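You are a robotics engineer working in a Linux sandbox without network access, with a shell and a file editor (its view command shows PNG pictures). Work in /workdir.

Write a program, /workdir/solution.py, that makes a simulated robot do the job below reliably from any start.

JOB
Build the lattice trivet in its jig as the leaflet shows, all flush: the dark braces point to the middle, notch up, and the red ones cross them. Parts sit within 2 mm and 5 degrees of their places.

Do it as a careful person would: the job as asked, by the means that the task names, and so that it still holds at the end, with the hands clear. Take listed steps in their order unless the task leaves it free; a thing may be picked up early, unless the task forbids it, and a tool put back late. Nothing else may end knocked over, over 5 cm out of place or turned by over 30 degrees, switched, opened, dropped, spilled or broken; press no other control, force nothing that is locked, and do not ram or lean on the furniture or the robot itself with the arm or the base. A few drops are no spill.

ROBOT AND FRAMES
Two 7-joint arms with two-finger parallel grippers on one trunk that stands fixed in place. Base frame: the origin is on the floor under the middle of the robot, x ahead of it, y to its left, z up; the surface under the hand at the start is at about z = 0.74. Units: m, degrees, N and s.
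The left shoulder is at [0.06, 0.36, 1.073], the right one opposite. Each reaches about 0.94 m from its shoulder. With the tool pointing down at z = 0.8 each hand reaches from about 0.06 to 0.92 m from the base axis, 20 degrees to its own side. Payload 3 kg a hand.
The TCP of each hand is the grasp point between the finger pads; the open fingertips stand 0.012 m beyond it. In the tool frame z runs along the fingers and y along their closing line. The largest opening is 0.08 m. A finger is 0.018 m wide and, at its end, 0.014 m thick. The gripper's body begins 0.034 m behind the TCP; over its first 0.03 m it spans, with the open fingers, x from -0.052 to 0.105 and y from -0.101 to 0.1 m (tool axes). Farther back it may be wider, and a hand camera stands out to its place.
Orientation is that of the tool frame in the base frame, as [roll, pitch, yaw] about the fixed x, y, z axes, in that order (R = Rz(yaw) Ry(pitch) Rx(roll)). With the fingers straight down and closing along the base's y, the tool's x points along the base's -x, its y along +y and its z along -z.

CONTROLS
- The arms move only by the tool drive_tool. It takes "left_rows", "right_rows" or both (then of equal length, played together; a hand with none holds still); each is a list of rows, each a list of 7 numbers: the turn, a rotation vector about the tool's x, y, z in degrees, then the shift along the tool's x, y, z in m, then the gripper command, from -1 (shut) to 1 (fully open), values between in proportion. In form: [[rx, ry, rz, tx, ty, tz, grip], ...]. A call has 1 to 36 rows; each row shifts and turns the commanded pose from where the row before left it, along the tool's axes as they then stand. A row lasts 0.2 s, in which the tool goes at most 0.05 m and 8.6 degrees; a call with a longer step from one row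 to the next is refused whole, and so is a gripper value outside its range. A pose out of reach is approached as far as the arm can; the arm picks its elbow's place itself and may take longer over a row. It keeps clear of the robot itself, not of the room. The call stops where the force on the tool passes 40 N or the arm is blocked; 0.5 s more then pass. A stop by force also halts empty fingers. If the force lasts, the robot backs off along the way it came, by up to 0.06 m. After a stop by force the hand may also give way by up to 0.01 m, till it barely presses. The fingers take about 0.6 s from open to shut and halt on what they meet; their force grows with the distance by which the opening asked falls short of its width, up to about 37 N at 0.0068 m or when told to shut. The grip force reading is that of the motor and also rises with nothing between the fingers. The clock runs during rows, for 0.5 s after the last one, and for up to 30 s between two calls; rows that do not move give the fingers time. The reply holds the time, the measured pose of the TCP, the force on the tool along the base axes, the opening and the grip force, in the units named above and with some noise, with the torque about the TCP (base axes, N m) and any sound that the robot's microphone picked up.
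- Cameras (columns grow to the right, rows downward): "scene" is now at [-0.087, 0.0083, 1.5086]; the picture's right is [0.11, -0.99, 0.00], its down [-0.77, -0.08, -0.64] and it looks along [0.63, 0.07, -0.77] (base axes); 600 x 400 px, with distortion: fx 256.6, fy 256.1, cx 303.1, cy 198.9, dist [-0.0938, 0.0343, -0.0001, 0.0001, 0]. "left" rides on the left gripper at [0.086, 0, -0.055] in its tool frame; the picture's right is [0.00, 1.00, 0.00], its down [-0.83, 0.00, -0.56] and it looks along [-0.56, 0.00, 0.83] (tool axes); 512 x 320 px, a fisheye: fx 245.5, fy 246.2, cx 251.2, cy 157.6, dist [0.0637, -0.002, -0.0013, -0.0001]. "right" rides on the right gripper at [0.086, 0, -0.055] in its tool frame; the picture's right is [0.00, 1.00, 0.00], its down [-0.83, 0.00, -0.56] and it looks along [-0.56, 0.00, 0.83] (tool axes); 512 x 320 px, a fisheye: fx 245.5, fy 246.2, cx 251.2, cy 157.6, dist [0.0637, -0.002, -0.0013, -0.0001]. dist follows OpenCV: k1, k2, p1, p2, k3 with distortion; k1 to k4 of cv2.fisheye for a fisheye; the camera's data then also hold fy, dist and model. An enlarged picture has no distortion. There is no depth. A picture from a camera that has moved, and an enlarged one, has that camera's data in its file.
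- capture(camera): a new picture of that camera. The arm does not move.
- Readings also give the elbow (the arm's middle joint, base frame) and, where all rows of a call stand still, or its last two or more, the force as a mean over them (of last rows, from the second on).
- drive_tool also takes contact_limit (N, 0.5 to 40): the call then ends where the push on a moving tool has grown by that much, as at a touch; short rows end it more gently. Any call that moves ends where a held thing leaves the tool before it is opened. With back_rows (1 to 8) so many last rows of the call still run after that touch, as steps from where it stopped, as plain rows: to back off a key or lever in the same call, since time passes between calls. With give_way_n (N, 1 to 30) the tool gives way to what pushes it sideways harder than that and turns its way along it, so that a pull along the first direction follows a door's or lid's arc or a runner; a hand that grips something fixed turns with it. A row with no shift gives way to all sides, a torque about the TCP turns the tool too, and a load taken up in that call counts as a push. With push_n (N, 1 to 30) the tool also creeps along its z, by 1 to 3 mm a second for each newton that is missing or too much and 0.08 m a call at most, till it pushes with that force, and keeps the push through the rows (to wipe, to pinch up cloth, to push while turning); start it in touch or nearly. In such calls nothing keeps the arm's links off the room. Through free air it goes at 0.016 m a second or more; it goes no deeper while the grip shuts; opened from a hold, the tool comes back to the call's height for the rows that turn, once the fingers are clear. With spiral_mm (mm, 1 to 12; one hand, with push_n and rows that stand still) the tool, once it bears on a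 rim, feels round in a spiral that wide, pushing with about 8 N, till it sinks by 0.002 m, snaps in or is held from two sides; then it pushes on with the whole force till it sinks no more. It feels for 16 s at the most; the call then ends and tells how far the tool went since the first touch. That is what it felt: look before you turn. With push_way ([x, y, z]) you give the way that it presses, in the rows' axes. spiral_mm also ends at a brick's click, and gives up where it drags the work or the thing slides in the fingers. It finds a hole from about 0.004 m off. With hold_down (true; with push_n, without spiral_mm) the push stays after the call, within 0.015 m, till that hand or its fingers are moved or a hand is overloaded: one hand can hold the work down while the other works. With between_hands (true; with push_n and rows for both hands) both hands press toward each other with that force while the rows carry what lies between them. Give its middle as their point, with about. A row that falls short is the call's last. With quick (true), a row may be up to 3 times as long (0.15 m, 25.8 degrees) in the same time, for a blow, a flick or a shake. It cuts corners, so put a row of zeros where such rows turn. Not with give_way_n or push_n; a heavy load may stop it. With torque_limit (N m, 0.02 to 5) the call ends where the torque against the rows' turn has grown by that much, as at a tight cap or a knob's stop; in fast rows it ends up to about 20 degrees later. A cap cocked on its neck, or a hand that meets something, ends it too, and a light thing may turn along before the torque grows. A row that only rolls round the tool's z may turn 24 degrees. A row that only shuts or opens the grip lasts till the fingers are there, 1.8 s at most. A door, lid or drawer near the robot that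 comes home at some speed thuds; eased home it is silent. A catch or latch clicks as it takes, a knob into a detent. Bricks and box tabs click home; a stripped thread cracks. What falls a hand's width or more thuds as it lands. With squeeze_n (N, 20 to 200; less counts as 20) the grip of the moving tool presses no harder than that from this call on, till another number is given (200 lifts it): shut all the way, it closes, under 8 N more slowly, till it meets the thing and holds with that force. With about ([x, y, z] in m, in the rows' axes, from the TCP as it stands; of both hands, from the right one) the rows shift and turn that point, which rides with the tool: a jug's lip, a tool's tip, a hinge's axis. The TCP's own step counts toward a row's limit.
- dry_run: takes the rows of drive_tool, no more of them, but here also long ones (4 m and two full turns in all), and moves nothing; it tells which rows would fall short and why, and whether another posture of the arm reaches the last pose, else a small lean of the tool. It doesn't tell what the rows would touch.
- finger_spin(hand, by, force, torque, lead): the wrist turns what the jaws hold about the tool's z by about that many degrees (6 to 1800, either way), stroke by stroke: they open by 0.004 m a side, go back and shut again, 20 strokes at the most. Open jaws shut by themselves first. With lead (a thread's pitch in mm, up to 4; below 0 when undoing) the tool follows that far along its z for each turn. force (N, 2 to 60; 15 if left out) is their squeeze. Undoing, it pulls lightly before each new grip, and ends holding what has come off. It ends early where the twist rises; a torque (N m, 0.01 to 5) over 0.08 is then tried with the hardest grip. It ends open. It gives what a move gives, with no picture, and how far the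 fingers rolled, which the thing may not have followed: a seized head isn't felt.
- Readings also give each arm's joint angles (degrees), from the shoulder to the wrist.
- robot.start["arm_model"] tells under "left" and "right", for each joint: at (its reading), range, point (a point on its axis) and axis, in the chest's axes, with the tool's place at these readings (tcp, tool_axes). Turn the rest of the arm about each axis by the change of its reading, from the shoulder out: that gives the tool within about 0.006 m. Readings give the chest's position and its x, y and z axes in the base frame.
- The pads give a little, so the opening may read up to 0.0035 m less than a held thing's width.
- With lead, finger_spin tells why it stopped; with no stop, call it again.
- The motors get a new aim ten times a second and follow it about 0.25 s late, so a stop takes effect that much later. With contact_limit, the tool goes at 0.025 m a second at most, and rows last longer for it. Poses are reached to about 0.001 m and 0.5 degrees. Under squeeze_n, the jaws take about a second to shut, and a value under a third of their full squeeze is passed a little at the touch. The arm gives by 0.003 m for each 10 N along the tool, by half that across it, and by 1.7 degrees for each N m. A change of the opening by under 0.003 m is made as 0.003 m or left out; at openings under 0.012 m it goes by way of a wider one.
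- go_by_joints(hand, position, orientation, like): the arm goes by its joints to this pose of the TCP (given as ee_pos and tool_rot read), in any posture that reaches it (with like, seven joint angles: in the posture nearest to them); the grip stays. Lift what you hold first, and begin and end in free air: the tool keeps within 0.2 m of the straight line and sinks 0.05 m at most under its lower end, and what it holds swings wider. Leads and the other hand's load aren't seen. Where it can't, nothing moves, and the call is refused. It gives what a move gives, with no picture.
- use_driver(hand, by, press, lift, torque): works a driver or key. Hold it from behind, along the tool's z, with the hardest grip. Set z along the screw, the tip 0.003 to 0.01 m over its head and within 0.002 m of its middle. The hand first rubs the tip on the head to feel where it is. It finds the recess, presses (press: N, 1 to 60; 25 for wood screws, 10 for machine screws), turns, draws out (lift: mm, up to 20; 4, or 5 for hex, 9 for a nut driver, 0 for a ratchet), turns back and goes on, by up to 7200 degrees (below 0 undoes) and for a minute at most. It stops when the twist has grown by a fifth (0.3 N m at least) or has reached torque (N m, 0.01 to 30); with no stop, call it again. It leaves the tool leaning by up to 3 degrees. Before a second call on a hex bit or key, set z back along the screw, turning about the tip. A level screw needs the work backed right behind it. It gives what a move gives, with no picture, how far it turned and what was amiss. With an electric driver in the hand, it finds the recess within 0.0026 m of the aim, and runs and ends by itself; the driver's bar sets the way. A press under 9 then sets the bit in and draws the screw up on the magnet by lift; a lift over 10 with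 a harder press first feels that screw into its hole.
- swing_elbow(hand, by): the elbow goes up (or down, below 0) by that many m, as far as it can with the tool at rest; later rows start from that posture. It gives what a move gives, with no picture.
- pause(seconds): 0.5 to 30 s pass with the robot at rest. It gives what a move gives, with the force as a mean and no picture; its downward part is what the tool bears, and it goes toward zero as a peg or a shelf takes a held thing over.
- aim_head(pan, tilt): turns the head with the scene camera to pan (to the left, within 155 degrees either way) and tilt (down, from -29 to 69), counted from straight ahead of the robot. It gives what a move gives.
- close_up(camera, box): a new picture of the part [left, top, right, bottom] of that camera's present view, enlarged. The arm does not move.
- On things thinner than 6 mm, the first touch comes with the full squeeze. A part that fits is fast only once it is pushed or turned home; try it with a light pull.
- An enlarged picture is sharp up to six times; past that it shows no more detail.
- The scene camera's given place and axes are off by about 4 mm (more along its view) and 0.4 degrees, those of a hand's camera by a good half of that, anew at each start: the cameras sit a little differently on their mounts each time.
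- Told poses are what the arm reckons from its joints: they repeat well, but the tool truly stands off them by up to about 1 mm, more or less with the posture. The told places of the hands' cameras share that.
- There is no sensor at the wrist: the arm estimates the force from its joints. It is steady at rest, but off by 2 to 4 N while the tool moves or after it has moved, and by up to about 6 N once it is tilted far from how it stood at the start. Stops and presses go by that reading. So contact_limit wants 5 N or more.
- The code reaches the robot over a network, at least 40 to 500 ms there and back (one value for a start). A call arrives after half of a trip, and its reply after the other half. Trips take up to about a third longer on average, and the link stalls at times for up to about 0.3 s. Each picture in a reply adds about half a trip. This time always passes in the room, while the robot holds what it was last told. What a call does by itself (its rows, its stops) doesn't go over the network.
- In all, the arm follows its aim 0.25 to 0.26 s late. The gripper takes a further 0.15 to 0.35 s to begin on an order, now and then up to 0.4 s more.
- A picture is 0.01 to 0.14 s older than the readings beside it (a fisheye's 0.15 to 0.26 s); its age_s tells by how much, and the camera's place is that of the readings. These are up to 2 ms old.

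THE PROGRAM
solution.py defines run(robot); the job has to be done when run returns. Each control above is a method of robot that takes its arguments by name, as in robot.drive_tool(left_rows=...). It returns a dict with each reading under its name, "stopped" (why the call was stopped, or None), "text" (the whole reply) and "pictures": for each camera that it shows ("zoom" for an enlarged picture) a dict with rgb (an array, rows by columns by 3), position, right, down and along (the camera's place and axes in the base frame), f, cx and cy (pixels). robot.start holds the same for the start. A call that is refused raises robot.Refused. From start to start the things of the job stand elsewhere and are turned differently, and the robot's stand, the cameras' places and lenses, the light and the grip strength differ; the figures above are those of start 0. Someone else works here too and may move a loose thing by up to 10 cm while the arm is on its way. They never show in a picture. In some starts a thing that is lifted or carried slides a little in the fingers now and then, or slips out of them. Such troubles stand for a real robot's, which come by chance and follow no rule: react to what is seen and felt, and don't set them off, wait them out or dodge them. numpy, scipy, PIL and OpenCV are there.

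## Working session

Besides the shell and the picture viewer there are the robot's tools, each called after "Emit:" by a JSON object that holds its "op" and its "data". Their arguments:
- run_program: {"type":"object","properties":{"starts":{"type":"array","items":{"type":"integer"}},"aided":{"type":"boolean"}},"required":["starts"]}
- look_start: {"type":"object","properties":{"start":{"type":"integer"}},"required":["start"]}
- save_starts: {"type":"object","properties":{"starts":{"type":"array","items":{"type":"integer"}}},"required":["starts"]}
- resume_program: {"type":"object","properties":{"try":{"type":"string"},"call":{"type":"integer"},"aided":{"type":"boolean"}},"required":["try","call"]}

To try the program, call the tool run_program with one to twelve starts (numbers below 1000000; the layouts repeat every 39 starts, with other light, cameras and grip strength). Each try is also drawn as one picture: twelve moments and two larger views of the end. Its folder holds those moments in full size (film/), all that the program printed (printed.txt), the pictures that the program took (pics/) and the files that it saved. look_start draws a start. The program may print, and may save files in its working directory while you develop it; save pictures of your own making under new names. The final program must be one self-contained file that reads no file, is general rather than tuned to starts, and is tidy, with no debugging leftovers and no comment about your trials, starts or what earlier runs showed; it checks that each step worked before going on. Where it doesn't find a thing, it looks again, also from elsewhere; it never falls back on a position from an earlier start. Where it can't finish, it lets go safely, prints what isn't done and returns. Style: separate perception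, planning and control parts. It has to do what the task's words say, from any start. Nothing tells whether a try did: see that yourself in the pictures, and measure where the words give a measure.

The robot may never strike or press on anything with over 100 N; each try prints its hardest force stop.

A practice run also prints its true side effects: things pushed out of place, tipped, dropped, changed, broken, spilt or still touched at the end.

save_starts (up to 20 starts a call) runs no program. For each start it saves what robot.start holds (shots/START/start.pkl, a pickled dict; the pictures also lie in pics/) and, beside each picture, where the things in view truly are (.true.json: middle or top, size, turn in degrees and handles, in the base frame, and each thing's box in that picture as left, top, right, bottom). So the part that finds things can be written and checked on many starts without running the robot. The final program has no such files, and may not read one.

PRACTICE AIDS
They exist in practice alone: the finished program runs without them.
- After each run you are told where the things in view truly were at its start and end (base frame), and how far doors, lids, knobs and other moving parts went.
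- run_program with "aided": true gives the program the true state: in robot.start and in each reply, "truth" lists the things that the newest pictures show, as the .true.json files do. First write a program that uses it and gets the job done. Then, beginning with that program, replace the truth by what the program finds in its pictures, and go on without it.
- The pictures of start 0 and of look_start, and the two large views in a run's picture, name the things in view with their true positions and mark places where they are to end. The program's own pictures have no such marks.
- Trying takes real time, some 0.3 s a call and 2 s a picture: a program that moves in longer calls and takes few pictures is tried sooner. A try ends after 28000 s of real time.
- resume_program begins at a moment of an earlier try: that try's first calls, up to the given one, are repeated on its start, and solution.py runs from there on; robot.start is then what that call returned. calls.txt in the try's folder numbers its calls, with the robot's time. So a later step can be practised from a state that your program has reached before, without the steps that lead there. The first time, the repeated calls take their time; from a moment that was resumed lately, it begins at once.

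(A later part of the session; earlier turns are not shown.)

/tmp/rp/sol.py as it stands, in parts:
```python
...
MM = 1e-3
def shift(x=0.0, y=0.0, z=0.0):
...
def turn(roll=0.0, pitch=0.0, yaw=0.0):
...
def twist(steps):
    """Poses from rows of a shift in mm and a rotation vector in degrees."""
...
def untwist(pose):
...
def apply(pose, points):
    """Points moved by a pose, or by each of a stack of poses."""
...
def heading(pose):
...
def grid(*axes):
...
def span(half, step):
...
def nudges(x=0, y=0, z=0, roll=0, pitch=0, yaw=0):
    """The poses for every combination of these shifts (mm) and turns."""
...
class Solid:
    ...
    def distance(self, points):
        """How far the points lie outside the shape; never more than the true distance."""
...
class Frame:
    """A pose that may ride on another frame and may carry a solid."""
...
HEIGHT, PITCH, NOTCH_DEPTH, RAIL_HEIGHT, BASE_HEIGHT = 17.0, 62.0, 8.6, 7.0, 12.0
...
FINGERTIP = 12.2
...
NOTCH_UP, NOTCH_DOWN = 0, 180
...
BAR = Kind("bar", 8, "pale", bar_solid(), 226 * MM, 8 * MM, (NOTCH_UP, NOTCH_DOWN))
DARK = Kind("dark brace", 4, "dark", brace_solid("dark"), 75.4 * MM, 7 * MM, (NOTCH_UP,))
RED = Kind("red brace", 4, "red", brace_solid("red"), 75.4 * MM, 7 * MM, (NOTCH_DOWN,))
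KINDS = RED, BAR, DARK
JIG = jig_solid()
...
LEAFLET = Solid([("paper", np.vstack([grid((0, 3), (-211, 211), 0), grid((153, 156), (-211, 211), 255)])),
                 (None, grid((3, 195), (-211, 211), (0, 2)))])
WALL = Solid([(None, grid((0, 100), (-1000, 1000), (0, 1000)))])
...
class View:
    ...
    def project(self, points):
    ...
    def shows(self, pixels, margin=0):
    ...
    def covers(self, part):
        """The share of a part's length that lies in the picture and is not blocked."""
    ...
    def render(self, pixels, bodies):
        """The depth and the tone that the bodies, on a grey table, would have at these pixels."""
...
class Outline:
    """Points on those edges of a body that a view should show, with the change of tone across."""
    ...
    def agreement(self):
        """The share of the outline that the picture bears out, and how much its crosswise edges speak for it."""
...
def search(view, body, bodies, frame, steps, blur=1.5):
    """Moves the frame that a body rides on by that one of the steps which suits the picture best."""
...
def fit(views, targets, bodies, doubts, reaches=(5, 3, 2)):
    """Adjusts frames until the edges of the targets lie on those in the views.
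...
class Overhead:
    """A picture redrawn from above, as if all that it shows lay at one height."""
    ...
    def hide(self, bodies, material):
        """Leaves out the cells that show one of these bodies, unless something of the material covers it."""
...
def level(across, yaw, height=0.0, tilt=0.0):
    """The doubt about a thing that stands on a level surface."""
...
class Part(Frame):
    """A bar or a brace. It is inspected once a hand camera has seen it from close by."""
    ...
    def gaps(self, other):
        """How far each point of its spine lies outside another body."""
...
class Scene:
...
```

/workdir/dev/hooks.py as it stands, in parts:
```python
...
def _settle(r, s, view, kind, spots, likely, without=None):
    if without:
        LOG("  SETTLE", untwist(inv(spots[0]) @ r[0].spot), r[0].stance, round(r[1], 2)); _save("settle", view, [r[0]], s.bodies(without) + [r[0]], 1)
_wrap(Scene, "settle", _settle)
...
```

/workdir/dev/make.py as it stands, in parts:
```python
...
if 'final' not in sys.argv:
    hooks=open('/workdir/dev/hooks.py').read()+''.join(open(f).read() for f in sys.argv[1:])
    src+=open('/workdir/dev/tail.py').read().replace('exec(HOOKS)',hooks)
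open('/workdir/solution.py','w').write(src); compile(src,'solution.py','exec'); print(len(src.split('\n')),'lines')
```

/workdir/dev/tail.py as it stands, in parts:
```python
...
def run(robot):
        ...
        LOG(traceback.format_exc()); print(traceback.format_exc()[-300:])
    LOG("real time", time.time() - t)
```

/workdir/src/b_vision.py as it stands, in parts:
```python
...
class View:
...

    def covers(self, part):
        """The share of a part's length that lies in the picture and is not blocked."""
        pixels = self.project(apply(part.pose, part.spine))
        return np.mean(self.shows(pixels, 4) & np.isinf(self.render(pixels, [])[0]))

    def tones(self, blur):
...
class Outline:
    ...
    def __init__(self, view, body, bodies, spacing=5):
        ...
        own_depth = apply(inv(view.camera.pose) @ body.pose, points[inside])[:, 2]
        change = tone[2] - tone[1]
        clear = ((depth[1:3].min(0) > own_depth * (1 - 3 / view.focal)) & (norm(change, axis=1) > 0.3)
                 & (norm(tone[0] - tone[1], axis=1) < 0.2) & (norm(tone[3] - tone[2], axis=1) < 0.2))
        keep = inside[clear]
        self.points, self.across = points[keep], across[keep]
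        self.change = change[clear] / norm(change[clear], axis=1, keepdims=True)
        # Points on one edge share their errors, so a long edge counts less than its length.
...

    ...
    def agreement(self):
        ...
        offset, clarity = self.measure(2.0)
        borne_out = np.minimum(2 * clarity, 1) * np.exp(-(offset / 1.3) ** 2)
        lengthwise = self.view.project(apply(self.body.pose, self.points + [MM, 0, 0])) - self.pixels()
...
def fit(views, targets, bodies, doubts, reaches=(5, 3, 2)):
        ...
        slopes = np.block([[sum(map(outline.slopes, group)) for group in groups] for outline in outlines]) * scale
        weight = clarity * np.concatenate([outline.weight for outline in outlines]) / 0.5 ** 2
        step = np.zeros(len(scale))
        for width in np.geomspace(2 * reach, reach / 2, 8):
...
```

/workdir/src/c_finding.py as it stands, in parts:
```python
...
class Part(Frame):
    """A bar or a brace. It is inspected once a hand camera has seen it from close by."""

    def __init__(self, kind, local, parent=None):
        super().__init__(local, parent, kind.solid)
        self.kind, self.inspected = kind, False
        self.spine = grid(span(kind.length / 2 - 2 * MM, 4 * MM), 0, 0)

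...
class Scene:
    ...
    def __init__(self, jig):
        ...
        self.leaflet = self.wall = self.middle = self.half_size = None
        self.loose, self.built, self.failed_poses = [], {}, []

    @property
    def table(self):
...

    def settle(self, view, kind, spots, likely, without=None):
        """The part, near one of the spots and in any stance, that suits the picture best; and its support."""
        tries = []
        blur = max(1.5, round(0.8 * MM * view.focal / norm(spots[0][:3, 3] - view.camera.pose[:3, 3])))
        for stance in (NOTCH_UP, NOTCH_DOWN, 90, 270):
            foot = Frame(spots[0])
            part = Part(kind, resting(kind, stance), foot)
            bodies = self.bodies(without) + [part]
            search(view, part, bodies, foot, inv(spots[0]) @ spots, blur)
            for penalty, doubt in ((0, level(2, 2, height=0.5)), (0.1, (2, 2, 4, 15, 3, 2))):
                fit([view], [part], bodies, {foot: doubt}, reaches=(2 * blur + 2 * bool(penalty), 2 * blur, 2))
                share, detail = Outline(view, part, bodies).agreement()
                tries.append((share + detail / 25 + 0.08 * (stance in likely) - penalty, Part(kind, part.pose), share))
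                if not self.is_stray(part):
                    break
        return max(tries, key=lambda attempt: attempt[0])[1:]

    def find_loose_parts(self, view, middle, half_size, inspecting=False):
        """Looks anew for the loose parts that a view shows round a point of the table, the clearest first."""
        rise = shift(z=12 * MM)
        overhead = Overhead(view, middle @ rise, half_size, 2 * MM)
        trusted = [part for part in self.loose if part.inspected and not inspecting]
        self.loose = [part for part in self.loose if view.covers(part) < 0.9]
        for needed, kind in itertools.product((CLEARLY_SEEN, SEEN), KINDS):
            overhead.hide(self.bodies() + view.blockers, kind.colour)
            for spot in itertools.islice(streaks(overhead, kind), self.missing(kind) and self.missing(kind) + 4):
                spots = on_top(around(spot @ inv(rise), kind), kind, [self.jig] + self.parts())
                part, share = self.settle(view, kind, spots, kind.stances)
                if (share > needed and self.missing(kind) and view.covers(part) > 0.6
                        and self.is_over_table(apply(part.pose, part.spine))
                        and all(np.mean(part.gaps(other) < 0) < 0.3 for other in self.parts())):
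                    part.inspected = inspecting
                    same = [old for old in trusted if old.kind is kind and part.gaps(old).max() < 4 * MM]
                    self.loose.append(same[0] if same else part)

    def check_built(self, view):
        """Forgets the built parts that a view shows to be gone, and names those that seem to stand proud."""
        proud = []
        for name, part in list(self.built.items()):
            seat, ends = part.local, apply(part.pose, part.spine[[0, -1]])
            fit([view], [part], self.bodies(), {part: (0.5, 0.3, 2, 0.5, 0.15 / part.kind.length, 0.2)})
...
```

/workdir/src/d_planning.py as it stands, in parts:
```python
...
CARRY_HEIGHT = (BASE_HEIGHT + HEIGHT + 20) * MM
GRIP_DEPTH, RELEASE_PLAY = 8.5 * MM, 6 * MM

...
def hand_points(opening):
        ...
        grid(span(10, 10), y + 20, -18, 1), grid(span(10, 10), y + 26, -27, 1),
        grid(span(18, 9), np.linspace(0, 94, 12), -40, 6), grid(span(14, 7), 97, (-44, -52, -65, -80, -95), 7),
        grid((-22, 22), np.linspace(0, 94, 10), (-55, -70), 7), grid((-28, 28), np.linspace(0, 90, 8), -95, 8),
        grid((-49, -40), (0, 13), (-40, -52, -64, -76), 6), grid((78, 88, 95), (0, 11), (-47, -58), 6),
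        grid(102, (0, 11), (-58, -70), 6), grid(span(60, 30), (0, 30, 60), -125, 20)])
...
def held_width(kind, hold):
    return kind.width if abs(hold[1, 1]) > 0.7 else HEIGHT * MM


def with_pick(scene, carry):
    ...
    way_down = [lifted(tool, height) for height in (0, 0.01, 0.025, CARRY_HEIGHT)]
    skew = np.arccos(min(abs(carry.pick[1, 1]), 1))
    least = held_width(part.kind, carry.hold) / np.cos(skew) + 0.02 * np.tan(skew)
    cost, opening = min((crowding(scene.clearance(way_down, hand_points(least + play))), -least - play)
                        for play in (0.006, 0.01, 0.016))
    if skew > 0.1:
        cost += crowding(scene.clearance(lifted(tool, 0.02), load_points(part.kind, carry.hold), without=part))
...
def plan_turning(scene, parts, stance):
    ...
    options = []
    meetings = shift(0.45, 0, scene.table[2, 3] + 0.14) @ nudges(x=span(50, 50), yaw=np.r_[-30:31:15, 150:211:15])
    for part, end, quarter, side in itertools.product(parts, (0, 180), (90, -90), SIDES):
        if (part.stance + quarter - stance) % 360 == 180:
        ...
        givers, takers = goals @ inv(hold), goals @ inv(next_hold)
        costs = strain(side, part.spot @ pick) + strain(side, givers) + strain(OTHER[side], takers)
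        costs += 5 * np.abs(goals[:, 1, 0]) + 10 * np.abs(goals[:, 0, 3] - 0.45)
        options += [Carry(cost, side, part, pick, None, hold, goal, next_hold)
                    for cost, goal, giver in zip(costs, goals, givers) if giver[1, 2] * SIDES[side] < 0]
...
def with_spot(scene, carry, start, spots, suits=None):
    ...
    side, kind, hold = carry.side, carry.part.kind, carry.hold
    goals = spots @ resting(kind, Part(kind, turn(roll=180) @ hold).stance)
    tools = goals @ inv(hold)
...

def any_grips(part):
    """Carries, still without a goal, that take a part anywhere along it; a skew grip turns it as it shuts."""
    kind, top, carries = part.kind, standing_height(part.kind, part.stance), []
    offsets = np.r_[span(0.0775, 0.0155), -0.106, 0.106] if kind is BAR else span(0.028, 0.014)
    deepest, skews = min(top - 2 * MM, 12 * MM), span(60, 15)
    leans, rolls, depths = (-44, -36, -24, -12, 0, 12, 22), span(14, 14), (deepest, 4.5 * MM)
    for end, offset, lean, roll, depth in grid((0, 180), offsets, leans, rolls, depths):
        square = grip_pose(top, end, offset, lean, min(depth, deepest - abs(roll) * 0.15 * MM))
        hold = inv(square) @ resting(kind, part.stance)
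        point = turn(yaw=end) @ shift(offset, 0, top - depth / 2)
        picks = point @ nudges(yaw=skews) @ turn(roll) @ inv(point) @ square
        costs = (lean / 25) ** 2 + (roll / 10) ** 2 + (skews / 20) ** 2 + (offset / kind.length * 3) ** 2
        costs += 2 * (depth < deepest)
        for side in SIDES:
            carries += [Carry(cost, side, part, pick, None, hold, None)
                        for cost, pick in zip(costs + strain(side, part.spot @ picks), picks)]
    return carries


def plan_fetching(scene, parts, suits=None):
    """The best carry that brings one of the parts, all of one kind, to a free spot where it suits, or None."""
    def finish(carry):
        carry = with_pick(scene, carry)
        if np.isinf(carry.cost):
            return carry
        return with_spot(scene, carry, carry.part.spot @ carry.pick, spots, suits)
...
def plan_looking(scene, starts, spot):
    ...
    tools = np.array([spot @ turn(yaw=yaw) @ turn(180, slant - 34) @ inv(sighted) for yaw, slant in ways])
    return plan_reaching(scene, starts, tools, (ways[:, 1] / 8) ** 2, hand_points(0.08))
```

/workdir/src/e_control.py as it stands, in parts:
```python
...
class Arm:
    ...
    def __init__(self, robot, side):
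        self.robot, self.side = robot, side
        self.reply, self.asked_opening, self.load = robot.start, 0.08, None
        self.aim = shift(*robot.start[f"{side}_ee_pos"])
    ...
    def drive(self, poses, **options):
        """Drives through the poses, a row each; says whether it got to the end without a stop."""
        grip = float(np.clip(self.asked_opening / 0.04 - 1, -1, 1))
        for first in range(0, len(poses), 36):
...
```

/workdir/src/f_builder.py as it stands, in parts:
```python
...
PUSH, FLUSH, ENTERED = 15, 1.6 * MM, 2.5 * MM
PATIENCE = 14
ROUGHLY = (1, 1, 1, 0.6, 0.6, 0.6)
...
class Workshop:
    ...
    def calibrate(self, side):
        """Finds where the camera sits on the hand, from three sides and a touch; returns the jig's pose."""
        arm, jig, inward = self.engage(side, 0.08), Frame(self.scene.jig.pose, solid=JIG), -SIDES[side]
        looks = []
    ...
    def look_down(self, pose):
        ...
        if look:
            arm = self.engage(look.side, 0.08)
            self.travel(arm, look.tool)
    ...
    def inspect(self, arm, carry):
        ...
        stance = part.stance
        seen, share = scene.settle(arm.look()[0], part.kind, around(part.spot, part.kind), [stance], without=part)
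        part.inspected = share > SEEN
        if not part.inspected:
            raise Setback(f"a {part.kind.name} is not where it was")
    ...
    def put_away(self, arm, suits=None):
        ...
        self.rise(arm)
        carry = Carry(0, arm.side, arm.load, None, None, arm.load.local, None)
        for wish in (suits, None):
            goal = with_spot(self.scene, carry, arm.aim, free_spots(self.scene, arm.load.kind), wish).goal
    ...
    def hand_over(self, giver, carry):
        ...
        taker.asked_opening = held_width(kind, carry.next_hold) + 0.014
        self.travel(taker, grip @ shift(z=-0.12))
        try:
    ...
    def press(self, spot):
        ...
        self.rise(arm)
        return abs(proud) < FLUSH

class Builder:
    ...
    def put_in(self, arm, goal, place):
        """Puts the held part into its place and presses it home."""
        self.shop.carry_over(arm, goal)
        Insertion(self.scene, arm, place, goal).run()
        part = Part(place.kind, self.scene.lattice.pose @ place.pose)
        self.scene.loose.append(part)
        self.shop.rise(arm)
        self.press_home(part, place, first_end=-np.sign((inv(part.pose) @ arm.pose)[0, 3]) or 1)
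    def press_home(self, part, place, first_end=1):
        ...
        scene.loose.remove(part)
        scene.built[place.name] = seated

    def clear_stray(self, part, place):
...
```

```bash
cd /workdir; cat >> dev/lib.py <<'E'
import re
def scene_from(run, which=0, built=0):
    """Scene from the which-th head survey of a run's log, with the first `built` places filled."""
    L=open(run+'/dev.txt').read()
    J=twist(np.mean([np.array(m.split(),float) for m in re.findall(r'CAL .* jig \[(.*?)\]',L)],0))
    s=Scene(Frame(J,solid=JIG)); line=[l for l in L.split('\n') if l.startswith('SURVEY head')][which]
    x,y,a=map(float,re.search(r'leaflet \[(.*?)\]',line).group(1).split())
    s.leaflet=Frame(s.table@shift(x*MM,y*MM)@turn(yaw=a),solid=LEAFLET)
    s.wall=Frame(s.table@shift(1.075-J[0,3]),solid=WALL); s.middle=shift(0.68,0.03,s.table[2,3]); s.half_size=np.array([.36,.62])
    for k,st,x,y,a in re.findall(r'([bdr])(\d+)\[(-?\d+),(-?\d+)\](-?\d+)',line):
        kind={'b':BAR,'d':DARK,'r':RED}[k]; s.loose.append(Part(kind,shift(int(x)*MM,int(y)*MM,s.table[2,3])@turn(yaw=int(a))@resting(kind,int(st))))
    s.built={p.name:Part(p.kind,p.pose,s.lattice) for p in leaflet_steps()[:built]}
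    return s
def eul(T): return Rotation.from_matrix(T[:3, :3]).as_euler("xyz", degrees=True).round().astype(int).tolist()
def desc(s, p): return f"{p.kind.name[0]}{p.stance}{'!' if s.is_stray(p) else ''}{(p.pose[:3 if s.is_stray(p) else 2, 3] * 1e3).round().astype(int).tolist()}{round(heading(p.pose))}".replace(" ", "")
E
cat > /tmp/t.py <<'E'
import sys; sys.path.insert(0,'/workdir/dev')
from lib import *
s=scene_from('/workdir/runs/019_start3',1,11)
for pos,rot,op in (([727,-251.7,764.5],[179.8,13.6,102.3],.0231),([735.5,-234.6,760.2],[179.7,-23.7,-64],.0395)):
    pose=shift(*np.array(pos)*MM)@turn(*rot); pts=hand_points(op); m=apply(pose,pts[:,:3])
    for b in [s.leaflet, s.jig]+s.parts():
        d=b.solid.distance(apply(inv(b.pose), m))-pts[:,3]
        if d.min()<.02: print(getattr(b,'kind',[None])[0], d.min()*1e3, pts[d.argmin()]*1e3)
    print("table", (m[:,2]-pts[:,3]).min()-s.table[2,3])
s=scene_from('/workdir/runs/019_start3',3,11)
parts=[p for p in s.loose if p.kind is DARK]
t=time.time(); c=plan_turning(s,parts,0); print(time.time()-t,c.side,c.cost,eul(c.goal@inv(c.hold)))
grip=c.goal@inv(c.next_hold); rest=shift(0.35, 0.86, 0.93) @ turn(180, 0, -120)
print(eul(grip),grip[:3,3]); p=sweep('left',rest,grip@shift(z=-.12)); print(np.c_[wrist_state('left',p)][::4], strain('left',p))
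E
python3 /tmp/t.py
```

```text
None 4.5753525270506294 [-14.  97. -44.   7.]
bar 13.890538304794717 [ 95.  11. -47.   6.]
dark brace 3.9650555923881927 [ 9.   11.55 12.2   0.  ]
table 0.010839183564122168
None 3.4034837453171773 [ 14. -97. -44.   7.]
dark brace 7.962773386425543 [ 9.   19.75 12.2   0.  ]
table 0.005649729304362028
0.20138239860534668 right 1.333333333333332 [-133, 14, 14]
[-133, 14, -166] [0.424 0.009 0.889]
[[ 0.494  0.2  ]
 [ 0.484  2.208]
 [ 0.459  6.467]
 [ 0.42  11.992]
 [ 0.37  17.559]
 [ 0.316 22.224]
 [ 0.269 25.619]
 [ 0.236 27.792]
 [ 0.22  28.867]] [0.    0.    0.    0.    0.    0.    0.    0.    0.    0.    0.    0.    0.    0.    0.    0.    0.    0.    0.    0.    0.    0.    0.    0.    0.    0.228 1.39  3.231   inf   inf   inf   inf   inf
   inf   inf]
```

```bash
cd /workdir; grep -h "PLAN" runs/01[6789]*/dev.txt | grep -E " [lr]F| [lr]H" | cut -c1-150; grep -A14 "PLAN dark brace 4 rF" runs/018_start1/dev.txt | grep -v close_up | cut -c1-160 | head -30; cat /tmp/t12.py | head -40; cat /tmp/th2.py
```

```text
PLAN dark brace 1 rF 0.66 d180![775,-156,767][-15,29,46] pick [-166, -17, -131] put [ 585.76 -167.84] [180, 12, 0] 23
PLAN dark brace 1 lF 0.82 d0![738,98,763][0,-2,45] pick [-180, -2, 45] put [586.27 232.16] [180, 0, 0] 17
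PLAN dark brace 3 rF 2.14 d0[797,-166]87 pick [-180, 22, -108] put [ 635.63 -267.91] [180, 22, 150] 29
PLAN dark brace 4 rF 14.91 d0[934,-281]-64 pick [-163, -35, -29] put [ 635.57 -317.91] [180, -36, 120] 37
PLAN dark brace 4 rF 5.21 d90[918,-306]-20 pick [180, -36, -5] put [ 637.01 -367.91] [180, -36, 180] 39
PLAN dark brace 4 rH 1.33 d90[638,-368]-180 pick [180, 20, -180] put [450.   0.] [133, 14, 166] 33
PLAN dark brace 4 rF 3.11 d0[744,-252]-80 pick [180, -12, -50] put [ 637.54 -269.77] [180, -12, 0] 36
PLAN dark brace 4 rF 3.45 d270[740,-254]-79 pick [180, -24, -64] put [ 637.54 -269.77] [180, -24, -30] 39
PLAN dark brace 4 rF 3.39 d90[740,-254]-80 pick [180, -24, -65] put [ 637.54 -269.77] [180, -24, -30] 39
PLAN dark brace 4 rF 3.48 d270[740,-253]-79 pick [180, -24, -64] put [ 637.54 -269.77] [180, -24, -30] 39
PLAN dark brace 4 rH 1.33 d270[637,-270]-30 pick [180, 20, -30] put [450.   0.] [-133, 14, 14] 33
PLAN dark brace 4 rH 1.23 d270[437,31]-60 pick [180, 20, -60] put [450.   0.] [-133, 14, 14] 33
PLAN dark brace 4 rH 1.18 d270[438,34]-60 pick [180, 20, -60] put [450.   0.] [-133, 14, 14] 33
import sys; sys.path.insert(0,'/workdir/dev')
from lib import *
import replay
np.set_printoptions(precision=2)
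start,calls=replay.load('runs/014_start18')
class R: pass
r=R(); r.start=start
A={s:Arm(r,s) for s in SIDES}
for s in SIDES: print(s,untwist(A[s].told_mount),start[s+'_tool_rot'],untwist(A[s].aim))
k=0
for n,(name,kw,rep) in enumerate(calls,1):
    if name=='drive_tool': last=rep
    if name=='close_up' and kw['camera']!='scene' and n<200:
        s=kw['camera']; p=rep['pictures']['zoom']; T=camera_pose(p)@inv(A[s].told_mount)
        P=shift(*last[s+'_ee_pos'])@turn(*last[s+'_tool_rot'])
        k+=1
        if k%3==0: print(n,s,untwist(inv(P)@T),'keys' if k>3 else list(rep.keys()))
exec(open('/tmp/th.py').read())
np.set_printoptions(precision=1)
t=time.time(); last=None; n=0
for d in holds([int(a) for a in sys.argv[1:]]):
    s,view,tool,load=rebuild(d)
    if d['first']: print('\n',d['k'],d['n'],d['place'][0],d['place'][-1],end=' '); first=d['hold']
    else: load.local=last
    last,sup=s.measure_hold(view,tool,load); n+=1
    print(' '.join('%.1f'%v for v in untwist(last@inv(first))[[0,2,4]]),'(%.2f)'%sup,end=' | ')
print((time.time()-t)/n)
```

```bash
cd /workdir; python3 /tmp/t13.py; ls shots; python3 - <<'E'
import json,glob,numpy as np
for k in range(20):
    f=glob.glob(f'/workdir/shots/{k}/**/*scene*.true.json',recursive=True)
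    if not f: continue
    T=json.load(open(f[0])); 
    if k==0: print(str(T)[:600])
E
```

```text
1 [674.  39.] x -232.0 262.0 y -319.0 408.0 d r=880 a=-69 rel=(262,-316)
2 [633.  38.] x -207.0 260.0 y -486.0 395.0 b r=835 a=-78 rel=(260,-339)
3 [623. -15.] x -186.0 231.0 y -411.0 418.0 b r=797 a=60 rel=(231,-411)
5 [717.  35.] x -276.0 135.0 y -430.0 420.0 d r=807 a=67 rel=(135,-237) | d r=785 a=-30 rel=(125,-312)
6 [629.  37.] x -149.0 251.0 y -332.0 422.0 r r=771 a=-1 rel=(201,355) | d r=823 a=9 rel=(251,-322)
7 [731.  30.] x -199.0 194.0 y -462.0 399.0 r r=803 a=32 rel=(130,395) | d r=868 a=-66 rel=(194,-310) | d r=797 a=53 rel=(109,-225)
8 [619. 137.] x -277.0 255.0 y -338.0 175.0 d r=830 a=33 rel=(255,-338)
11 [625. 147.] x -253.0 221.0 y -385.0 183.0 d r=834 a=57 rel=(221,-227)
12 [727. -69.] x -253.0 154.0 y -368.0 415.0 d r=822 a=-37 rel=(154,-319) | d r=794 a=66 rel=(120,-190)
13 [623.  40.] x -250.0 260.0 y -450.0 384.0 b r=823 a=51 rel=(260,-409)
18 [629.  82.] x -177.0 175.0 y -440.0 383.0 
19 [724.  89.] x -230.0 195.0 y -477.0 397.0 r r=859 a=-19 rel=(195,275) | d r=772 a=73 rel=(75,-223) | d r=814 a=70 rel=(132,-277) | d r=855 a=66 rel=(172,-267)
0
1
10
11
12
13
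14
15
16
17
18
19
2
3
4
5
6
7
8
9
```

```bash
cd /workdir; find shots/0 | head; f=$(find shots/0 -name '*.true.json' | grep scene | head -1); head -c 900 $f; ls shots/0/pics 2>/dev/null; find . -name '*.true.json' | head -5
```

```text
shots/0
shots/0/start.pkl
shots/0/pics
shots/0/pics/000_scene.png
shots/0/pics/000_left.json
shots/0/pics/000_left.png
shots/0/pics/000_scene.json
shots/0/pics/000_right.png
shots/0/pics/000_right.json
000_left.json
000_left.png
000_right.json
000_right.png
000_scene.json
000_scene.png
./shots/3/pics/000_scene.true.json
./shots/3/pics/000_right.true.json
./shots/3/pics/000_left.true.json
./shots/5/pics/000_scene.true.json
./shots/5/pics/000_right.true.json
```

```bash
cd /workdir; head -c 700 shots/3/pics/000_scene.true.json; python3 - <<'E'
import json,glob,numpy as np
for k in range(20):
    P={}
    for f in glob.glob(f'/workdir/shots/{k}/pics/*.true.json'):
        T=json.load(open(f)); T=T if isinstance(T,list) else T.get('things',T)
        for t in T:
            m=t.get('middle') or t.get('top')
            P[(t['name'],tuple(m))]=t
    out=[]
    for (n,m),t in P.items():
        if 'bar' in n or 'brace' in n:
            d=np.array(m[:2])-[.06,.36*np.sign(m[1])]; r=np.hypot(*d); a=(t.get('turn',t.get('turn_deg',0))-np.degrees(np.arctan2(d[1],d[0]))+90)%180-90
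            if r>.8: out.append(f'{n[0]} r={r*1e3:.0f} a={a:.0f}')
    print(k,len(P),' | '.join(out))
E
```

```text
{"time_s": 0.0, "things": [{"name": "lattice bar", "centre": [0.481, -0.367, 0.748], "size": [0.226, 0.008, 0.017], "yaw": 60.0, "tilt": 0, "foot_top_z": [0.74, 0.757], "box": [356, 211, 419, 235]}, {"name": "lattice bar", "centre": [0.577, 0.152, 0.749], "size": [0.226, 0.008, 0.017], "yaw": -4.0, "tilt": 180, "foot_top_z": [0.74, 0.757], "box": [238, 190, 248, 240]}, {"name": "dark brace", "centre": [0.687, -0.257, 0.748], "size": [0.075, 0.007, 0.017], "yaw": -89.0, "tilt": 0, "foot_top_z": [0.74, 0.757], "box": [336, 182, 355, 188]}, {"name": "red brace", "centre": [0.531, 0.403, 0.748], "size": [0.075, 0.007, 0.017], "yaw": -10.0, "tilt": 180, "foot_top_z": [0.74, 0.757], "box": [167, 20 0 Traceback (most recent call last):
  File "<stdin>", line 8, in <module>
TypeError: 'NoneType' object is not iterable
```

```bash
cd /workdir; python3 - <<'E'
import json,glob,numpy as np
for k in range(20):
    P={}
    for f in glob.glob(f'/workdir/shots/{k}/pics/*.true.json'):
        for t in json.load(open(f))['things']:
            if 'centre' in t: P[(t['name'],tuple(t['centre']))]=t
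    out=[]
    for (n,m),t in P.items():
        if 'bar' in n or 'brace' in n:
            d=np.array(m[:2])-[.06,.36*np.sign(m[1])]; r=np.hypot(*d); a=(t['yaw']-np.degrees(np.arctan2(d[1],d[0]))+90)%180-90
            if r>.8: out.append(f'{n[0]} r={r*1e3:.0f} a={a:.0f}')
    print(k,len(P),' | '.join(out))
E
```

```text
0 0 
1 16 d r=878 a=-69
2 0 
3 16 
4 0 
5 16 d r=817 a=67
6 0 
7 16 r r=802 a=32 | d r=860 a=-67
8 0 
9 0 
10 0 
11 0 
12 0 
13 16 l r=825 a=52
14 0 
15 0 
16 0 
17 16 d r=810 a=-36
18 0 
19 0 
```

```bash
cd /workdir; cp -r src src_019; cat dev/sub.py; cat > /tmp/e.py <<'E'
exec(open('/workdir/dev/sub.py').read())
# outline with blunt edges
sub('b_vision','''        change = tone[2] - tone[1]
        clear = ((depth[1:3].min(0) > own_depth * (1 - 3 / view.focal)) & (norm(change, axis=1) > 0.3)
                 & (norm(tone[0] - tone[1], axis=1) < 0.2) & (norm(tone[3] - tone[2], axis=1) < 0.2))
        keep = inside[clear]
        self.points, self.across = points[keep], across[keep]
''','''        change, steps = tone[3] - tone[0], np.diff(tone, axis=0)
        # A narrow face beside an edge blurs it: such an edge shows that the body is there, but not just where.
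        sharp = norm(steps[::2], axis=2).max(0) < 0.2
        blunt = (norm(steps[::2, :, 1:], axis=2).max(0) < 0.05) & (norm(change[:, 1:], axis=1) > 0.3)
        clear = (depth[1:3].min(0) > own_depth * (1 - 3 / view.focal)) & (norm(change, axis=1) > 0.3) & (sharp | blunt)
        keep = inside[clear]
        self.points, self.across, self.sharp = points[keep], across[keep], sharp[clear]
''')
sub('b_vision','np.exp(-(offset / 1.3) ** 2)','np.exp(-(offset / np.where(self.sharp, 1.3, 3)) ** 2)')
sub('b_vision','''        weight = clarity * np.concatenate([outline.weight for outline in outlines]) / 0.5 ** 2
''','''        weight = clarity * np.concatenate([outline.weight * (outline.sharp + 0.02) for outline in outlines]) / 0.5 ** 2
''')
sub('b_vision','''    def covers(self, part):
        """The share of a part's length that lies in the picture and is not blocked."""
        pixels = self.project(apply(part.pose, part.spine))
        return np.mean(self.shows(pixels, 4) & np.isinf(self.render(pixels, [])[0]))
''','''    def covers(self, part, others=()):
        """The share of a part's length that lies in the picture, and not in line with a blocker or the others."""
        pixels = self.project(apply(part.pose, part.spine))
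        return np.mean(self.shows(pixels, 4) & np.isinf(self.render(pixels, list(others))[0]))
''')
sub('c_finding','''    """A bar or a brace. It is inspected once a hand camera has seen it from close by."""

    def __init__(self, kind, local, parent=None):
        super().__init__(local, parent, kind.solid)
        self.kind, self.inspected = kind, False
''','''    """A bar or a brace, with the support that it last had. It is inspected once a hand camera has seen it."""

    def __init__(self, kind, local, parent=None):
        super().__init__(local, parent, kind.solid)
        self.kind, self.support, self.inspected = kind, 1.0, False
''')
sub('c_finding','''        self.loose, self.built, self.failed_poses = [], {}, []
''','''        self.loose, self.built, self.failed_poses = [], {}, []
        self.awaited = None
''')
between('c_finding','    def settle(self','    def check_built','''    def settle(self, view, kind, spots, likely, without=None):
        """The part, near one of the spots and in any stance, that suits the picture best."""
        tries = []
        blur = max(1.5, round(0.8 * MM * view.focal / norm(spots[0][:3, 3] - view.camera.pose[:3, 3])))
        for stance in (NOTCH_UP, NOTCH_DOWN, 90, 270):
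            foot = Frame(spots[0])
            part = Part(kind, resting(kind, stance), foot)
            bodies = self.bodies(without) + [part]
            search(view, part, bodies, foot, inv(spots[0]) @ spots, blur)
            for penalty, doubt in ((0, level(2, 2, height=0.5)), (0.1, (2, 2, 4, 15, 3, 2))):
                fit([view], [part], bodies, {foot: doubt}, reaches=(2 * blur + 2 * bool(penalty), 2 * blur, 2))
                seen = Part(kind, part.pose)
                seen.support, detail = Outline(view, part, bodies).agreement()
                tries.append((seen.support + detail / 25 + 0.08 * (stance in likely) - penalty, seen))
                if not self.is_stray(part):
                    break
        return max(tries, key=lambda attempt: attempt[0])[1]

    def guesses(self, overhead, kind, suspects):
        """Sets of spots to try for a part: along the streaks of its colour, and over the suspects."""
        overhead.hide(self.bodies() + overhead.view.blockers, kind.colour)
        for spot in itertools.islice(streaks(overhead, kind), self.missing(kind) + 3):
            spot[2, 3] = self.table[2, 3]
            yield on_top(around(spot, kind), kind, [self.jig] + self.parts())
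        for suspect in suspects:
            if suspect.kind is kind and self.missing(kind):
                tilt = np.degrees(HEIGHT * MM / kind.length)
                yield suspect.spot @ nudges((0, -2, 2), z=np.arange(0, 18, 2), pitch=np.outer(range(6), (tilt, -tilt)) / 5)

    def find_loose_parts(self, view, middle, half_size, inspecting=False):
        """Looks anew for the loose parts that a view shows round a point of the table, the clearest first."""
        overhead = Overhead(view, middle @ shift(z=12 * MM), half_size, 2 * MM)
        trusted = [part for part in self.loose if part.inspected and not inspecting]
        suspects = list(filter(None, [*filter(self.is_stray, self.loose), self.awaited]))
        self.loose = [part for part in self.loose if view.covers(part) < 0.9]
        for needed, kind in itertools.product((CLEARLY_SEEN, SEEN), KINDS):
            for spots in self.guesses(overhead, kind, suspects):
                part = self.settle(view, kind, spots, kind.stances)
                alike = [other for other in self.loose if other.kind is kind]
                if (part.support > needed and view.covers(part, alike) > 0.55
                        and self.is_over_table(apply(part.pose, part.spine))
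                        and all(np.mean(part.gaps(other) < 0) < 0.3 for other in self.parts())):
                    part.inspected = inspecting
                    same = [old for old in trusted if old.kind is kind and part.gaps(old).max() < 4 * MM]
                    self.loose.append(same[0] if same else part)
                    if self.missing(kind) < 0:
                        self.loose.remove(min(alike + self.loose[-1:], key=lambda each: each.support + each.inspected / 5))

''')
sub('c_finding','pitch=np.outer(range(6), (tilt, -tilt)) / 5)','pitch=np.r_[0:6, -5:0] * tilt / 5)')
# planning
sub('d_planning','''grid(span(14, 7), 97, (-44, -52, -65, -80, -95), 7),
''','''grid(span(14, 7), 97, (-44, -52, -65, -80, -95), 7),
        grid((-19, 19), 100, -36, 2),
''')
sub('d_planning','''    return kind.width if abs(hold[1, 1]) > 0.7 else HEIGHT * MM
''','''    return (kind.length, kind.width, HEIGHT * MM)[np.abs(hold[1, :3]).argmax()]
''')
sub('d_planning','''    skew = np.arccos(min(abs(carry.pick[1, 1]), 1))
''','''    skew = np.arccos(min(abs(carry.pick[0, :3] @ carry.hold[:3, 0]), 1))
''')
sub('d_planning','''    cost, opening = min((crowding(scene.clearance(way_down, hand_points(least + play))), -least - play)
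                        for play in (0.006, 0.01, 0.016))
''','''    cost, opening = min((crowding(scene.clearance(way_down, hand_points(opening))), -opening)
                        for opening in np.minimum(np.add(least, (0.006, 0.01, 0.016)), WIDE_OPEN))
''')
sub('d_planning','GRIP_DEPTH, RELEASE_PLAY = 8.5 * MM, 6 * MM','GRIP_DEPTH, RELEASE_PLAY, WIDE_OPEN, STAND_OFF = 8.5 * MM, 6 * MM, 0.08, 0.1')
sub('d_planning','''    meetings = shift(0.45, 0, scene.table[2, 3] + 0.14) @ nudges(x=span(50, 50), yaw=np.r_[-30:31:15, 150:211:15])
''','''    meetings = shift(0.48, 0, scene.table[2, 3] + 0.14) @ nudges(x=span(60, 30), yaw=np.r_[-30:31:15, 150:211:15])
''')
sub('d_planning','''        costs = strain(side, part.spot @ pick) + strain(side, givers) + strain(OTHER[side], takers)
        costs += 5 * np.abs(goals[:, 1, 0]) + 10 * np.abs(goals[:, 0, 3] - 0.45)
''','''        costs = strain(side, part.spot @ pick) + 5 * np.abs(goals[:, 1, 0]) + 10 * np.abs(goals[:, 0, 3] - 0.48)
        for back in (np.eye(4), shift(z=-STAND_OFF)):
            costs += strain(side, givers @ back) + strain(OTHER[side], takers @ back)
''')
sub('d_planning','''resting(kind, Part(kind, turn(roll=180) @ hold).stance)''','''resting(kind, carry.part.stance)''')
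between('d_planning','def any_grips','def plan_fetching','''def any_grips(part):
    """Carries, still without a goal, that take a part anywhere along it or by its ends.

    A skew grip turns the part as it shuts. With leaning fingers it is apt to tip the part over.
    """
    kind, top, carries = part.kind, standing_height(part.kind, part.stance), []
    offsets = np.r_[span(0.0775, 0.0155), -0.106, 0.106] if kind is BAR else span(0.028, 0.014)
    deepest, skews, leans = min(top - 2 * MM, 12 * MM), span(60, 15), (-44, -36, -24, -12, 0, 12, 22)
    for end, offset, lean, roll, depth in grid((0, 180), offsets, leans, span(20, 10), (deepest, 4.5 * MM)):
        square = grip_pose(top, end, offset, lean, min(depth, deepest - abs(roll) * 0.2 * MM))
        hold = inv(square) @ resting(kind, part.stance)
        point = turn(yaw=end) @ shift(offset, 0, top - depth / 2)
        picks = point @ nudges(yaw=skews) @ turn(roll) @ inv(point) @ square
        costs = (lean / 25) ** 2 + (roll / 12) ** 2 + (skews / 20) ** 2 + (offset / kind.length * 3) ** 2
        costs += 3 * (depth < deepest) + (skews != 0) * (abs(lean) / 8 + abs(roll) / 5) * (part.stance % 180 == 0)
        carries += [(cost, pick, hold) for cost, pick in zip(costs, picks)]
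    for yaw, lean in grid((90, 270), leans) if kind.length < WIDE_OPEN else ():
        pick = grip_pose(top, yaw, -9 * MM * np.sin(np.radians(lean)), lean, deepest)
        carries.append((2 + (lean / 25) ** 2, pick, inv(pick) @ resting(kind, part.stance)))
    tools = part.spot @ np.array([pick for _, pick, _ in carries])
    return [Carry(cost + extra, side, part, pick, None, hold, None)
            for side in SIDES for (cost, pick, hold), extra in zip(carries, strain(side, tools))]


''')
sub('d_planning','hand_points(0.08))','hand_points(WIDE_OPEN))')
sub('e_control','robot.start, 0.08, None','robot.start, WIDE_OPEN, None')
sub('e_control','''        grip = float(np.clip(self.asked_opening / 0.04 - 1, -1, 1))''','''        grip = float(np.clip(2 * self.asked_opening / WIDE_OPEN - 1, -1, 1))''')
s=open('/workdir/src/f_builder.py').read()
s=s.replace('self.engage(side, 0.08)','self.engage(side, WIDE_OPEN)').replace('self.engage(look.side, 0.08)','self.engage(look.side, WIDE_OPEN)').replace('shift(z=-0.12)','shift(z=-STAND_OFF)')
open('/workdir/src/f_builder.py','w').write(s)
sub('f_builder','''        seen, share = scene.settle(arm.look()[0], part.kind, around(part.spot, part.kind), [stance], without=part)
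        part.inspected = share > SEEN
''','''        seen = scene.settle(arm.look()[0], part.kind, around(part.spot, part.kind), [stance], without=part)
        part.support, part.inspected = seen.support, seen.support > SEEN
''')
sub('f_builder','''        carry = Carry(0, arm.side, arm.load, None, None, arm.load.local, None)
''','''        hold = arm.load.local
        carry = Carry(0, arm.side, Part(arm.load.kind, turn(roll=180) @ hold), None, None, hold, None)
''')
sub('f_builder','return abs(proud) < FLUSH','return -3 * FLUSH < proud < FLUSH')
sub('f_builder','PATIENCE = 14','PATIENCE = 24')
sub('f_builder','''        self.shop.carry_over(arm, goal)
        Insertion(self.scene, arm, place, goal).run()
        part = Part(place.kind, self.scene.lattice.pose @ place.pose)
        self.scene.loose.append(part)
''','''        part = self.scene.awaited = Part(place.kind, self.scene.lattice.pose @ place.pose)
        self.shop.carry_over(arm, goal)
        Insertion(self.scene, arm, place, goal).run()
        self.scene.loose.append(part)
''')
sub('f_builder','''        scene.built[place.name] = seated
''','''        scene.built[place.name], scene.awaited = seated, None
''')
E
python3 /tmp/e.py
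python3 - <<'E'
s=open('/workdir/dev/hooks.py').read()
s=s.replace('''untwist(inv(spots[0]) @ r[0].spot), r[0].stance, round(r[1], 2)); _save("settle", view, [r[0]], s.bodies(without) + [r[0]], 1)''','''untwist(inv(spots[0]) @ r.spot), r.stance, round(r.support, 2)); _save("settle", view, [r], s.bodies(without) + [r], 1)''')
open('/workdir/dev/hooks.py','w').write(s)
s=open('/workdir/dev/tail.py').read()
s=s.replace('''    LOG("real time"''','''    rec.capture(camera="scene")
    LOG("real time"''')
open('/workdir/dev/tail.py','w').write(s)
E
python3 dev/make.py
cat > dev/plansim.py <<'E'
import sys; sys.path.insert(0,'/workdir/dev')
from lib import *
import os
def layout(k):
    runs=sorted(r for r in glob.glob(f'/workdir/runs/0*_start{k}') if r.split('/')[-1]>='019' and 'SURVEY head' in open(r+'/dev.txt').read())
    if runs: return scene_from(runs[-1])
    jp,lp,E,P=pickle.load(open(f'/workdir/dev/layout{k}.pkl','rb'))
    s=Scene(Frame(jp,solid=JIG)); s.leaflet=Frame(lp,solid=LEAFLET)
    s.wall=Frame(s.table@shift(1.075-jp[0,3]),solid=WALL); s.middle=shift(0.68,0.03,s.table[2,3]); s.half_size=np.array([.36,.62])
    s.loose=[Part({'b':BAR,'d':DARK,'r':RED}[n[0]],p) for n,p in P]
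    return s
def grip(c):
    T=inv(c.part.spot)@c.part.spot@c.pick; h=c.hold
    skew=np.degrees(np.arccos(min(abs(c.pick[0,:3]@h[:3,0]),1)))
    return f"{'END ' if abs(h[1,0])>.7 else ''}skew{skew:.0f} {eul(c.part.spot@c.pick)} z{(c.pick@shift(z=FINGERTIP*MM))[2,3]*1e3:.0f} op{c.opening*1e3:.0f}"
if __name__=='__main__':
  for k in map(int,sys.argv[1:]):
    s=layout(k); out=[]; t=time.time()
    for place in leaflet_steps():
        for _ in range(3):
            ready=[p for p in s.loose if p.kind is place.kind and p.stance==place.stance]
            c=plan_placing(s,ready,place)
            if c: break
            f=plan_fetching(s,ready,lambda part:plan_placing(s,[part],place))
            if not f: out.append('NONE '+' '.join(desc(s,p) for p in ready)); break
            out.append(f'\n     F {desc(s,f.part)} {f.side[0]} {f.cost:.1f} {grip(f)}\n    '); f.part.local=f.goal
        if not c: break
        s.loose.remove(c.part); seat=Part(place.kind,place.pose,s.lattice); s.built[place.name]=seat
        pr=[plan_pressing(s,{c.side:c.goal@inv(c.hold),OTHER[c.side]:shift(.35,-.86*SIDES[c.side],.93)@turn(180)},seat.spot@shift(a*PITCH*MM,0,HEIGHT*MM)) for a in ((1,-1) if place.kind is BAR else (0,))]
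        out.append(f'{c.side[0]}{c.cost:.1f}'+''.join('!' if not p else '*' if p.side!=c.side else '' for p in pr))
    print(k,'%.0fs'%(time.time()-t),' '.join(out),flush=True)
E
(python3 dev/plansim.py 1 2 3 5 6 7 > /tmp/a.txt 2>&1 &  python3 dev/plansim.py 8 11 12 13 18 19 > /tmp/b.txt 2>&1; wait); cat /tmp/a.txt /tmp/b.txt
```

```text
def sub(f,a,b):
    f='/workdir/'+f; s=open(f).read(); assert a in s,(f,a); open(f,'w').write(s.replace(a,b,1))
def between(f,a,b,new):
    f='/workdir/'+f; s=open(f).read(); i=s.index(a); j=s.index(b,i) if b else len(s); open(f,'w').write(s[:i]+new+s[j:])
1852 lines
1 7s l0.3 r0.3 r0.3 r0.4 l0.3 l0.4 l1.0 l1.4 r2.6 r0.4 
     F d0[796,-167]87 r 2.1 skew15 [180, 22, -108] z8 op29
     r0.3 
     F d0[935,-282]-64 r 15.0 skew45 [-163, -35, -29] z18 op37
     r0.3 l2.6 l2.7 l2.7 l2.7
2 11s r0.3 r0.3 
     F b0[892,-300]-74 r 4.5 skew30 [180, -24, -44] z9 op37
     r0.3 NONE 
3 6s r0.3 r0.3 r0.3 r0.4 l0.4 l0.3 l1.0 l1.0 r0.4 r0.5 r0.4 r3.0 l2.6 l2.6 l2.7 l2.7
5 4s l1.8 r0.3* r0.3 r0.4 l0.4 l0.4 l1.0* l1.0 r6.0* r1.2 r1.0 r3.9 l2.6 l9.8 l2.7 l2.7
6 8s r0.3 r0.3 r0.3 r0.3 l0.3 l0.4 l1.0 l1.9 r0.5 r0.4 r1.9 
     F d0[880,-284]15 r 4.9 skew30 [-180, 22, -135] z8 op36
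     r0.3 l2.6 l2.7 l2.7 l2.7
7 4s l3.2* r0.3* r0.4 r0.4 l0.4 l0.8 l1.7* l1.0 r8.3* r3.2 r1.5 
     F d0[924,-281]-61 r 8.2 skew45 [180, -36, -16] z10 op46
     r0.3 l2.8 
     F r180[688,368]-5 l 0.4 skew0 [180, 0, 175] z5 op23
     r9.9 l2.7 l3.6
8 1s l0.3 r0.3* r0.3 r0.4 l0.3 NONE 
11 0s l0.3 r0.3* r1.1 NONE 
12 4s r1.5 r0.3 r0.3 r0.4 l0.4* l0.4 r1.1 l1.0 r1.7 r0.4 r1.5 r3.3 l4.3 
     F r180[669,336]-20 l 0.3 skew0 [180, 0, 160] z5 op23
     r7.2 l2.7 l2.8
13 0s r0.3 r0.9 NONE 
18 5s r0.3* r0.3 r0.3 r0.4 l0.3 l0.3 l1.0 l1.0 r1.2 r0.5 r0.4 r0.4 l2.7 l2.7 l2.6 l2.7
19 9s l0.9 l0.4 r0.4* r0.4 l0.4 l0.4 l1.0 l1.0 
     F d0[798,-134]-90 r 0.5 skew0 [180, 0, -90] z5 op23
     l0.4 
     F d0[807,-388]35 r 0.6 skew0 [180, 0, -145] z5 op23
     l6.9 r9.4 
     F d0[896,-178]79 r 6.3 skew15 [180, -44, 64] z11 op29
     r0.3 l2.7 l4.5 l2.7 
     F r180[919,364]-18 l 2.4 skew0 [180, 22, 162] z8 op23
     l2.7Traceback (most recent call last):
  File "/tmp/e.py", line 3, in <module>
    sub('b_vision','''        change = tone[2] - tone[1]
    ~~~^^^^^^^^^^^^^^^^^^^^^^^^^^^^^^^^^^^^^^^^^^^^^^^^^
            clear = ((depth[1:3].min(0) > own_depth * (1 - 3 / view.focal)) & (norm(change, axis=1) > 0.3)
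            ^^^^^^^^^^^^^^^^^^^^^^^^^^^^^^^^^^^^^^^^^^^^^^^^^^^^^^^^^^^^^^^^^^^^^^^^^^^^^^^^^^^^^^^^^^^^^^
    ...<9 lines>...
            self.points, self.across, self.sharp = points[keep], across[keep], sharp[clear]
            ^^^^^^^^^^^^^^^^^^^^^^^^^^^^^^^^^^^^^^^^^^^^^^^^^^^^^^^^^^^^^^^^^^^^^^^^^^^^^^^
    ''')
    ^^^^
  File "<string>", line 2, in sub
FileNotFoundError: [Errno 2] No such file or directory: '/workdir/b_vision'
```

```bash
cd /workdir; sed -i "s#f='/workdir/'+f;#f='/workdir/'+(f if '/' in f else 'src/'+f+'.py');#" dev/sub.py; python3 /tmp/e.py && python3 dev/make.py; (python3 dev/plansim.py 1 2 5 6 > /tmp/a.txt 2>&1 &  python3 dev/plansim.py 3 7 12 18 19 > /tmp/b.txt 2>&1; wait); cat /tmp/a.txt /tmp/b.txt
```

```text
1876 lines
1 8s l0.4 r0.3 r0.3 r0.4 l0.3 l0.4 l1.0 l1.4 r2.6 r0.4 
     F d0[796,-167]87 r 3.0 skew0 [169, -24, 91] z11 op17
     r0.3 
     F d0[935,-282]-64 r 20.5 skew30 [-158, -22, -43] z16 op26
     r0.3 l2.6 l2.7 l2.7 l2.7
2 6s r0.3 r0.3 
     F b0[892,-300]-74 r 4.0 skew0 [-170, -12, -76] z9 op18
     r0.3 NONE 
5 4s l2.4 r0.3* r0.3 r0.4 l0.4 l0.4 l1.0* l1.0 r6.0* r1.2 r1.0 r3.9 l2.6 l9.8 l2.7 l2.7
6 7s r0.3 r0.3 r0.3 r0.3 l0.3 l0.4 l1.0 l1.9 r0.5 r0.4 r3.3 
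     F d0[880,-284]15 r 6.4 skew0 [-168, -35, 7] z12 op17
     r0.3 l2.6 l2.7 l2.7 l2.7
3 6s r0.3 r0.3 r0.3 r0.4 l0.4 l0.3 l1.0 l1.0 r0.4 r0.5 r0.4 r4.7 l2.6 l2.6 l2.7 l2.7
7 4s l3.2* r0.3* r0.4 r0.4 l0.4 l0.8 l1.7* l1.0 r8.3* r3.2 r1.5 
     F d0[924,-281]-61 r 11.0 skew0 [160, 11, 115] z14 op23
     r0.3 l2.8 
     F r180[688,368]-5 l 0.4 skew0 [180, 0, 175] z5 op23
     r9.9 l2.7 l3.6
12 4s r1.7 r0.3 r0.3 r0.4 l0.4* l0.4 r1.1 l1.0 r1.7 r0.4 r1.5 r3.3 l4.3 
     F r180[669,336]-20 l 0.3 skew0 [180, 0, 160] z5 op23
     r7.2 l2.7 l2.8
18 5s r0.3* r0.3 r0.3 r0.4 l0.3 l0.3 l1.0 l1.0 r1.2 r0.5 r0.4 r0.4 l2.7 l2.7 l2.6 l2.7
19 8s l0.9 l0.4 r0.4* r0.4 l0.4 l0.4 l1.0 l1.0 
     F d0[798,-134]-90 r 0.5 skew0 [180, 0, -90] z5 op23
     l0.4 
     F d0[807,-388]35 r 0.6 skew0 [180, 0, -145] z5 op23
     l6.9 r9.4 
     F d0[896,-178]79 r 5.6 END skew0 [180, -36, -11] z10 op80
     r0.3 l2.7 l4.5 l2.7 
     F r180[919,364]-18 l 2.4 skew0 [180, 22, 162] z8 op23
     l2.7
```

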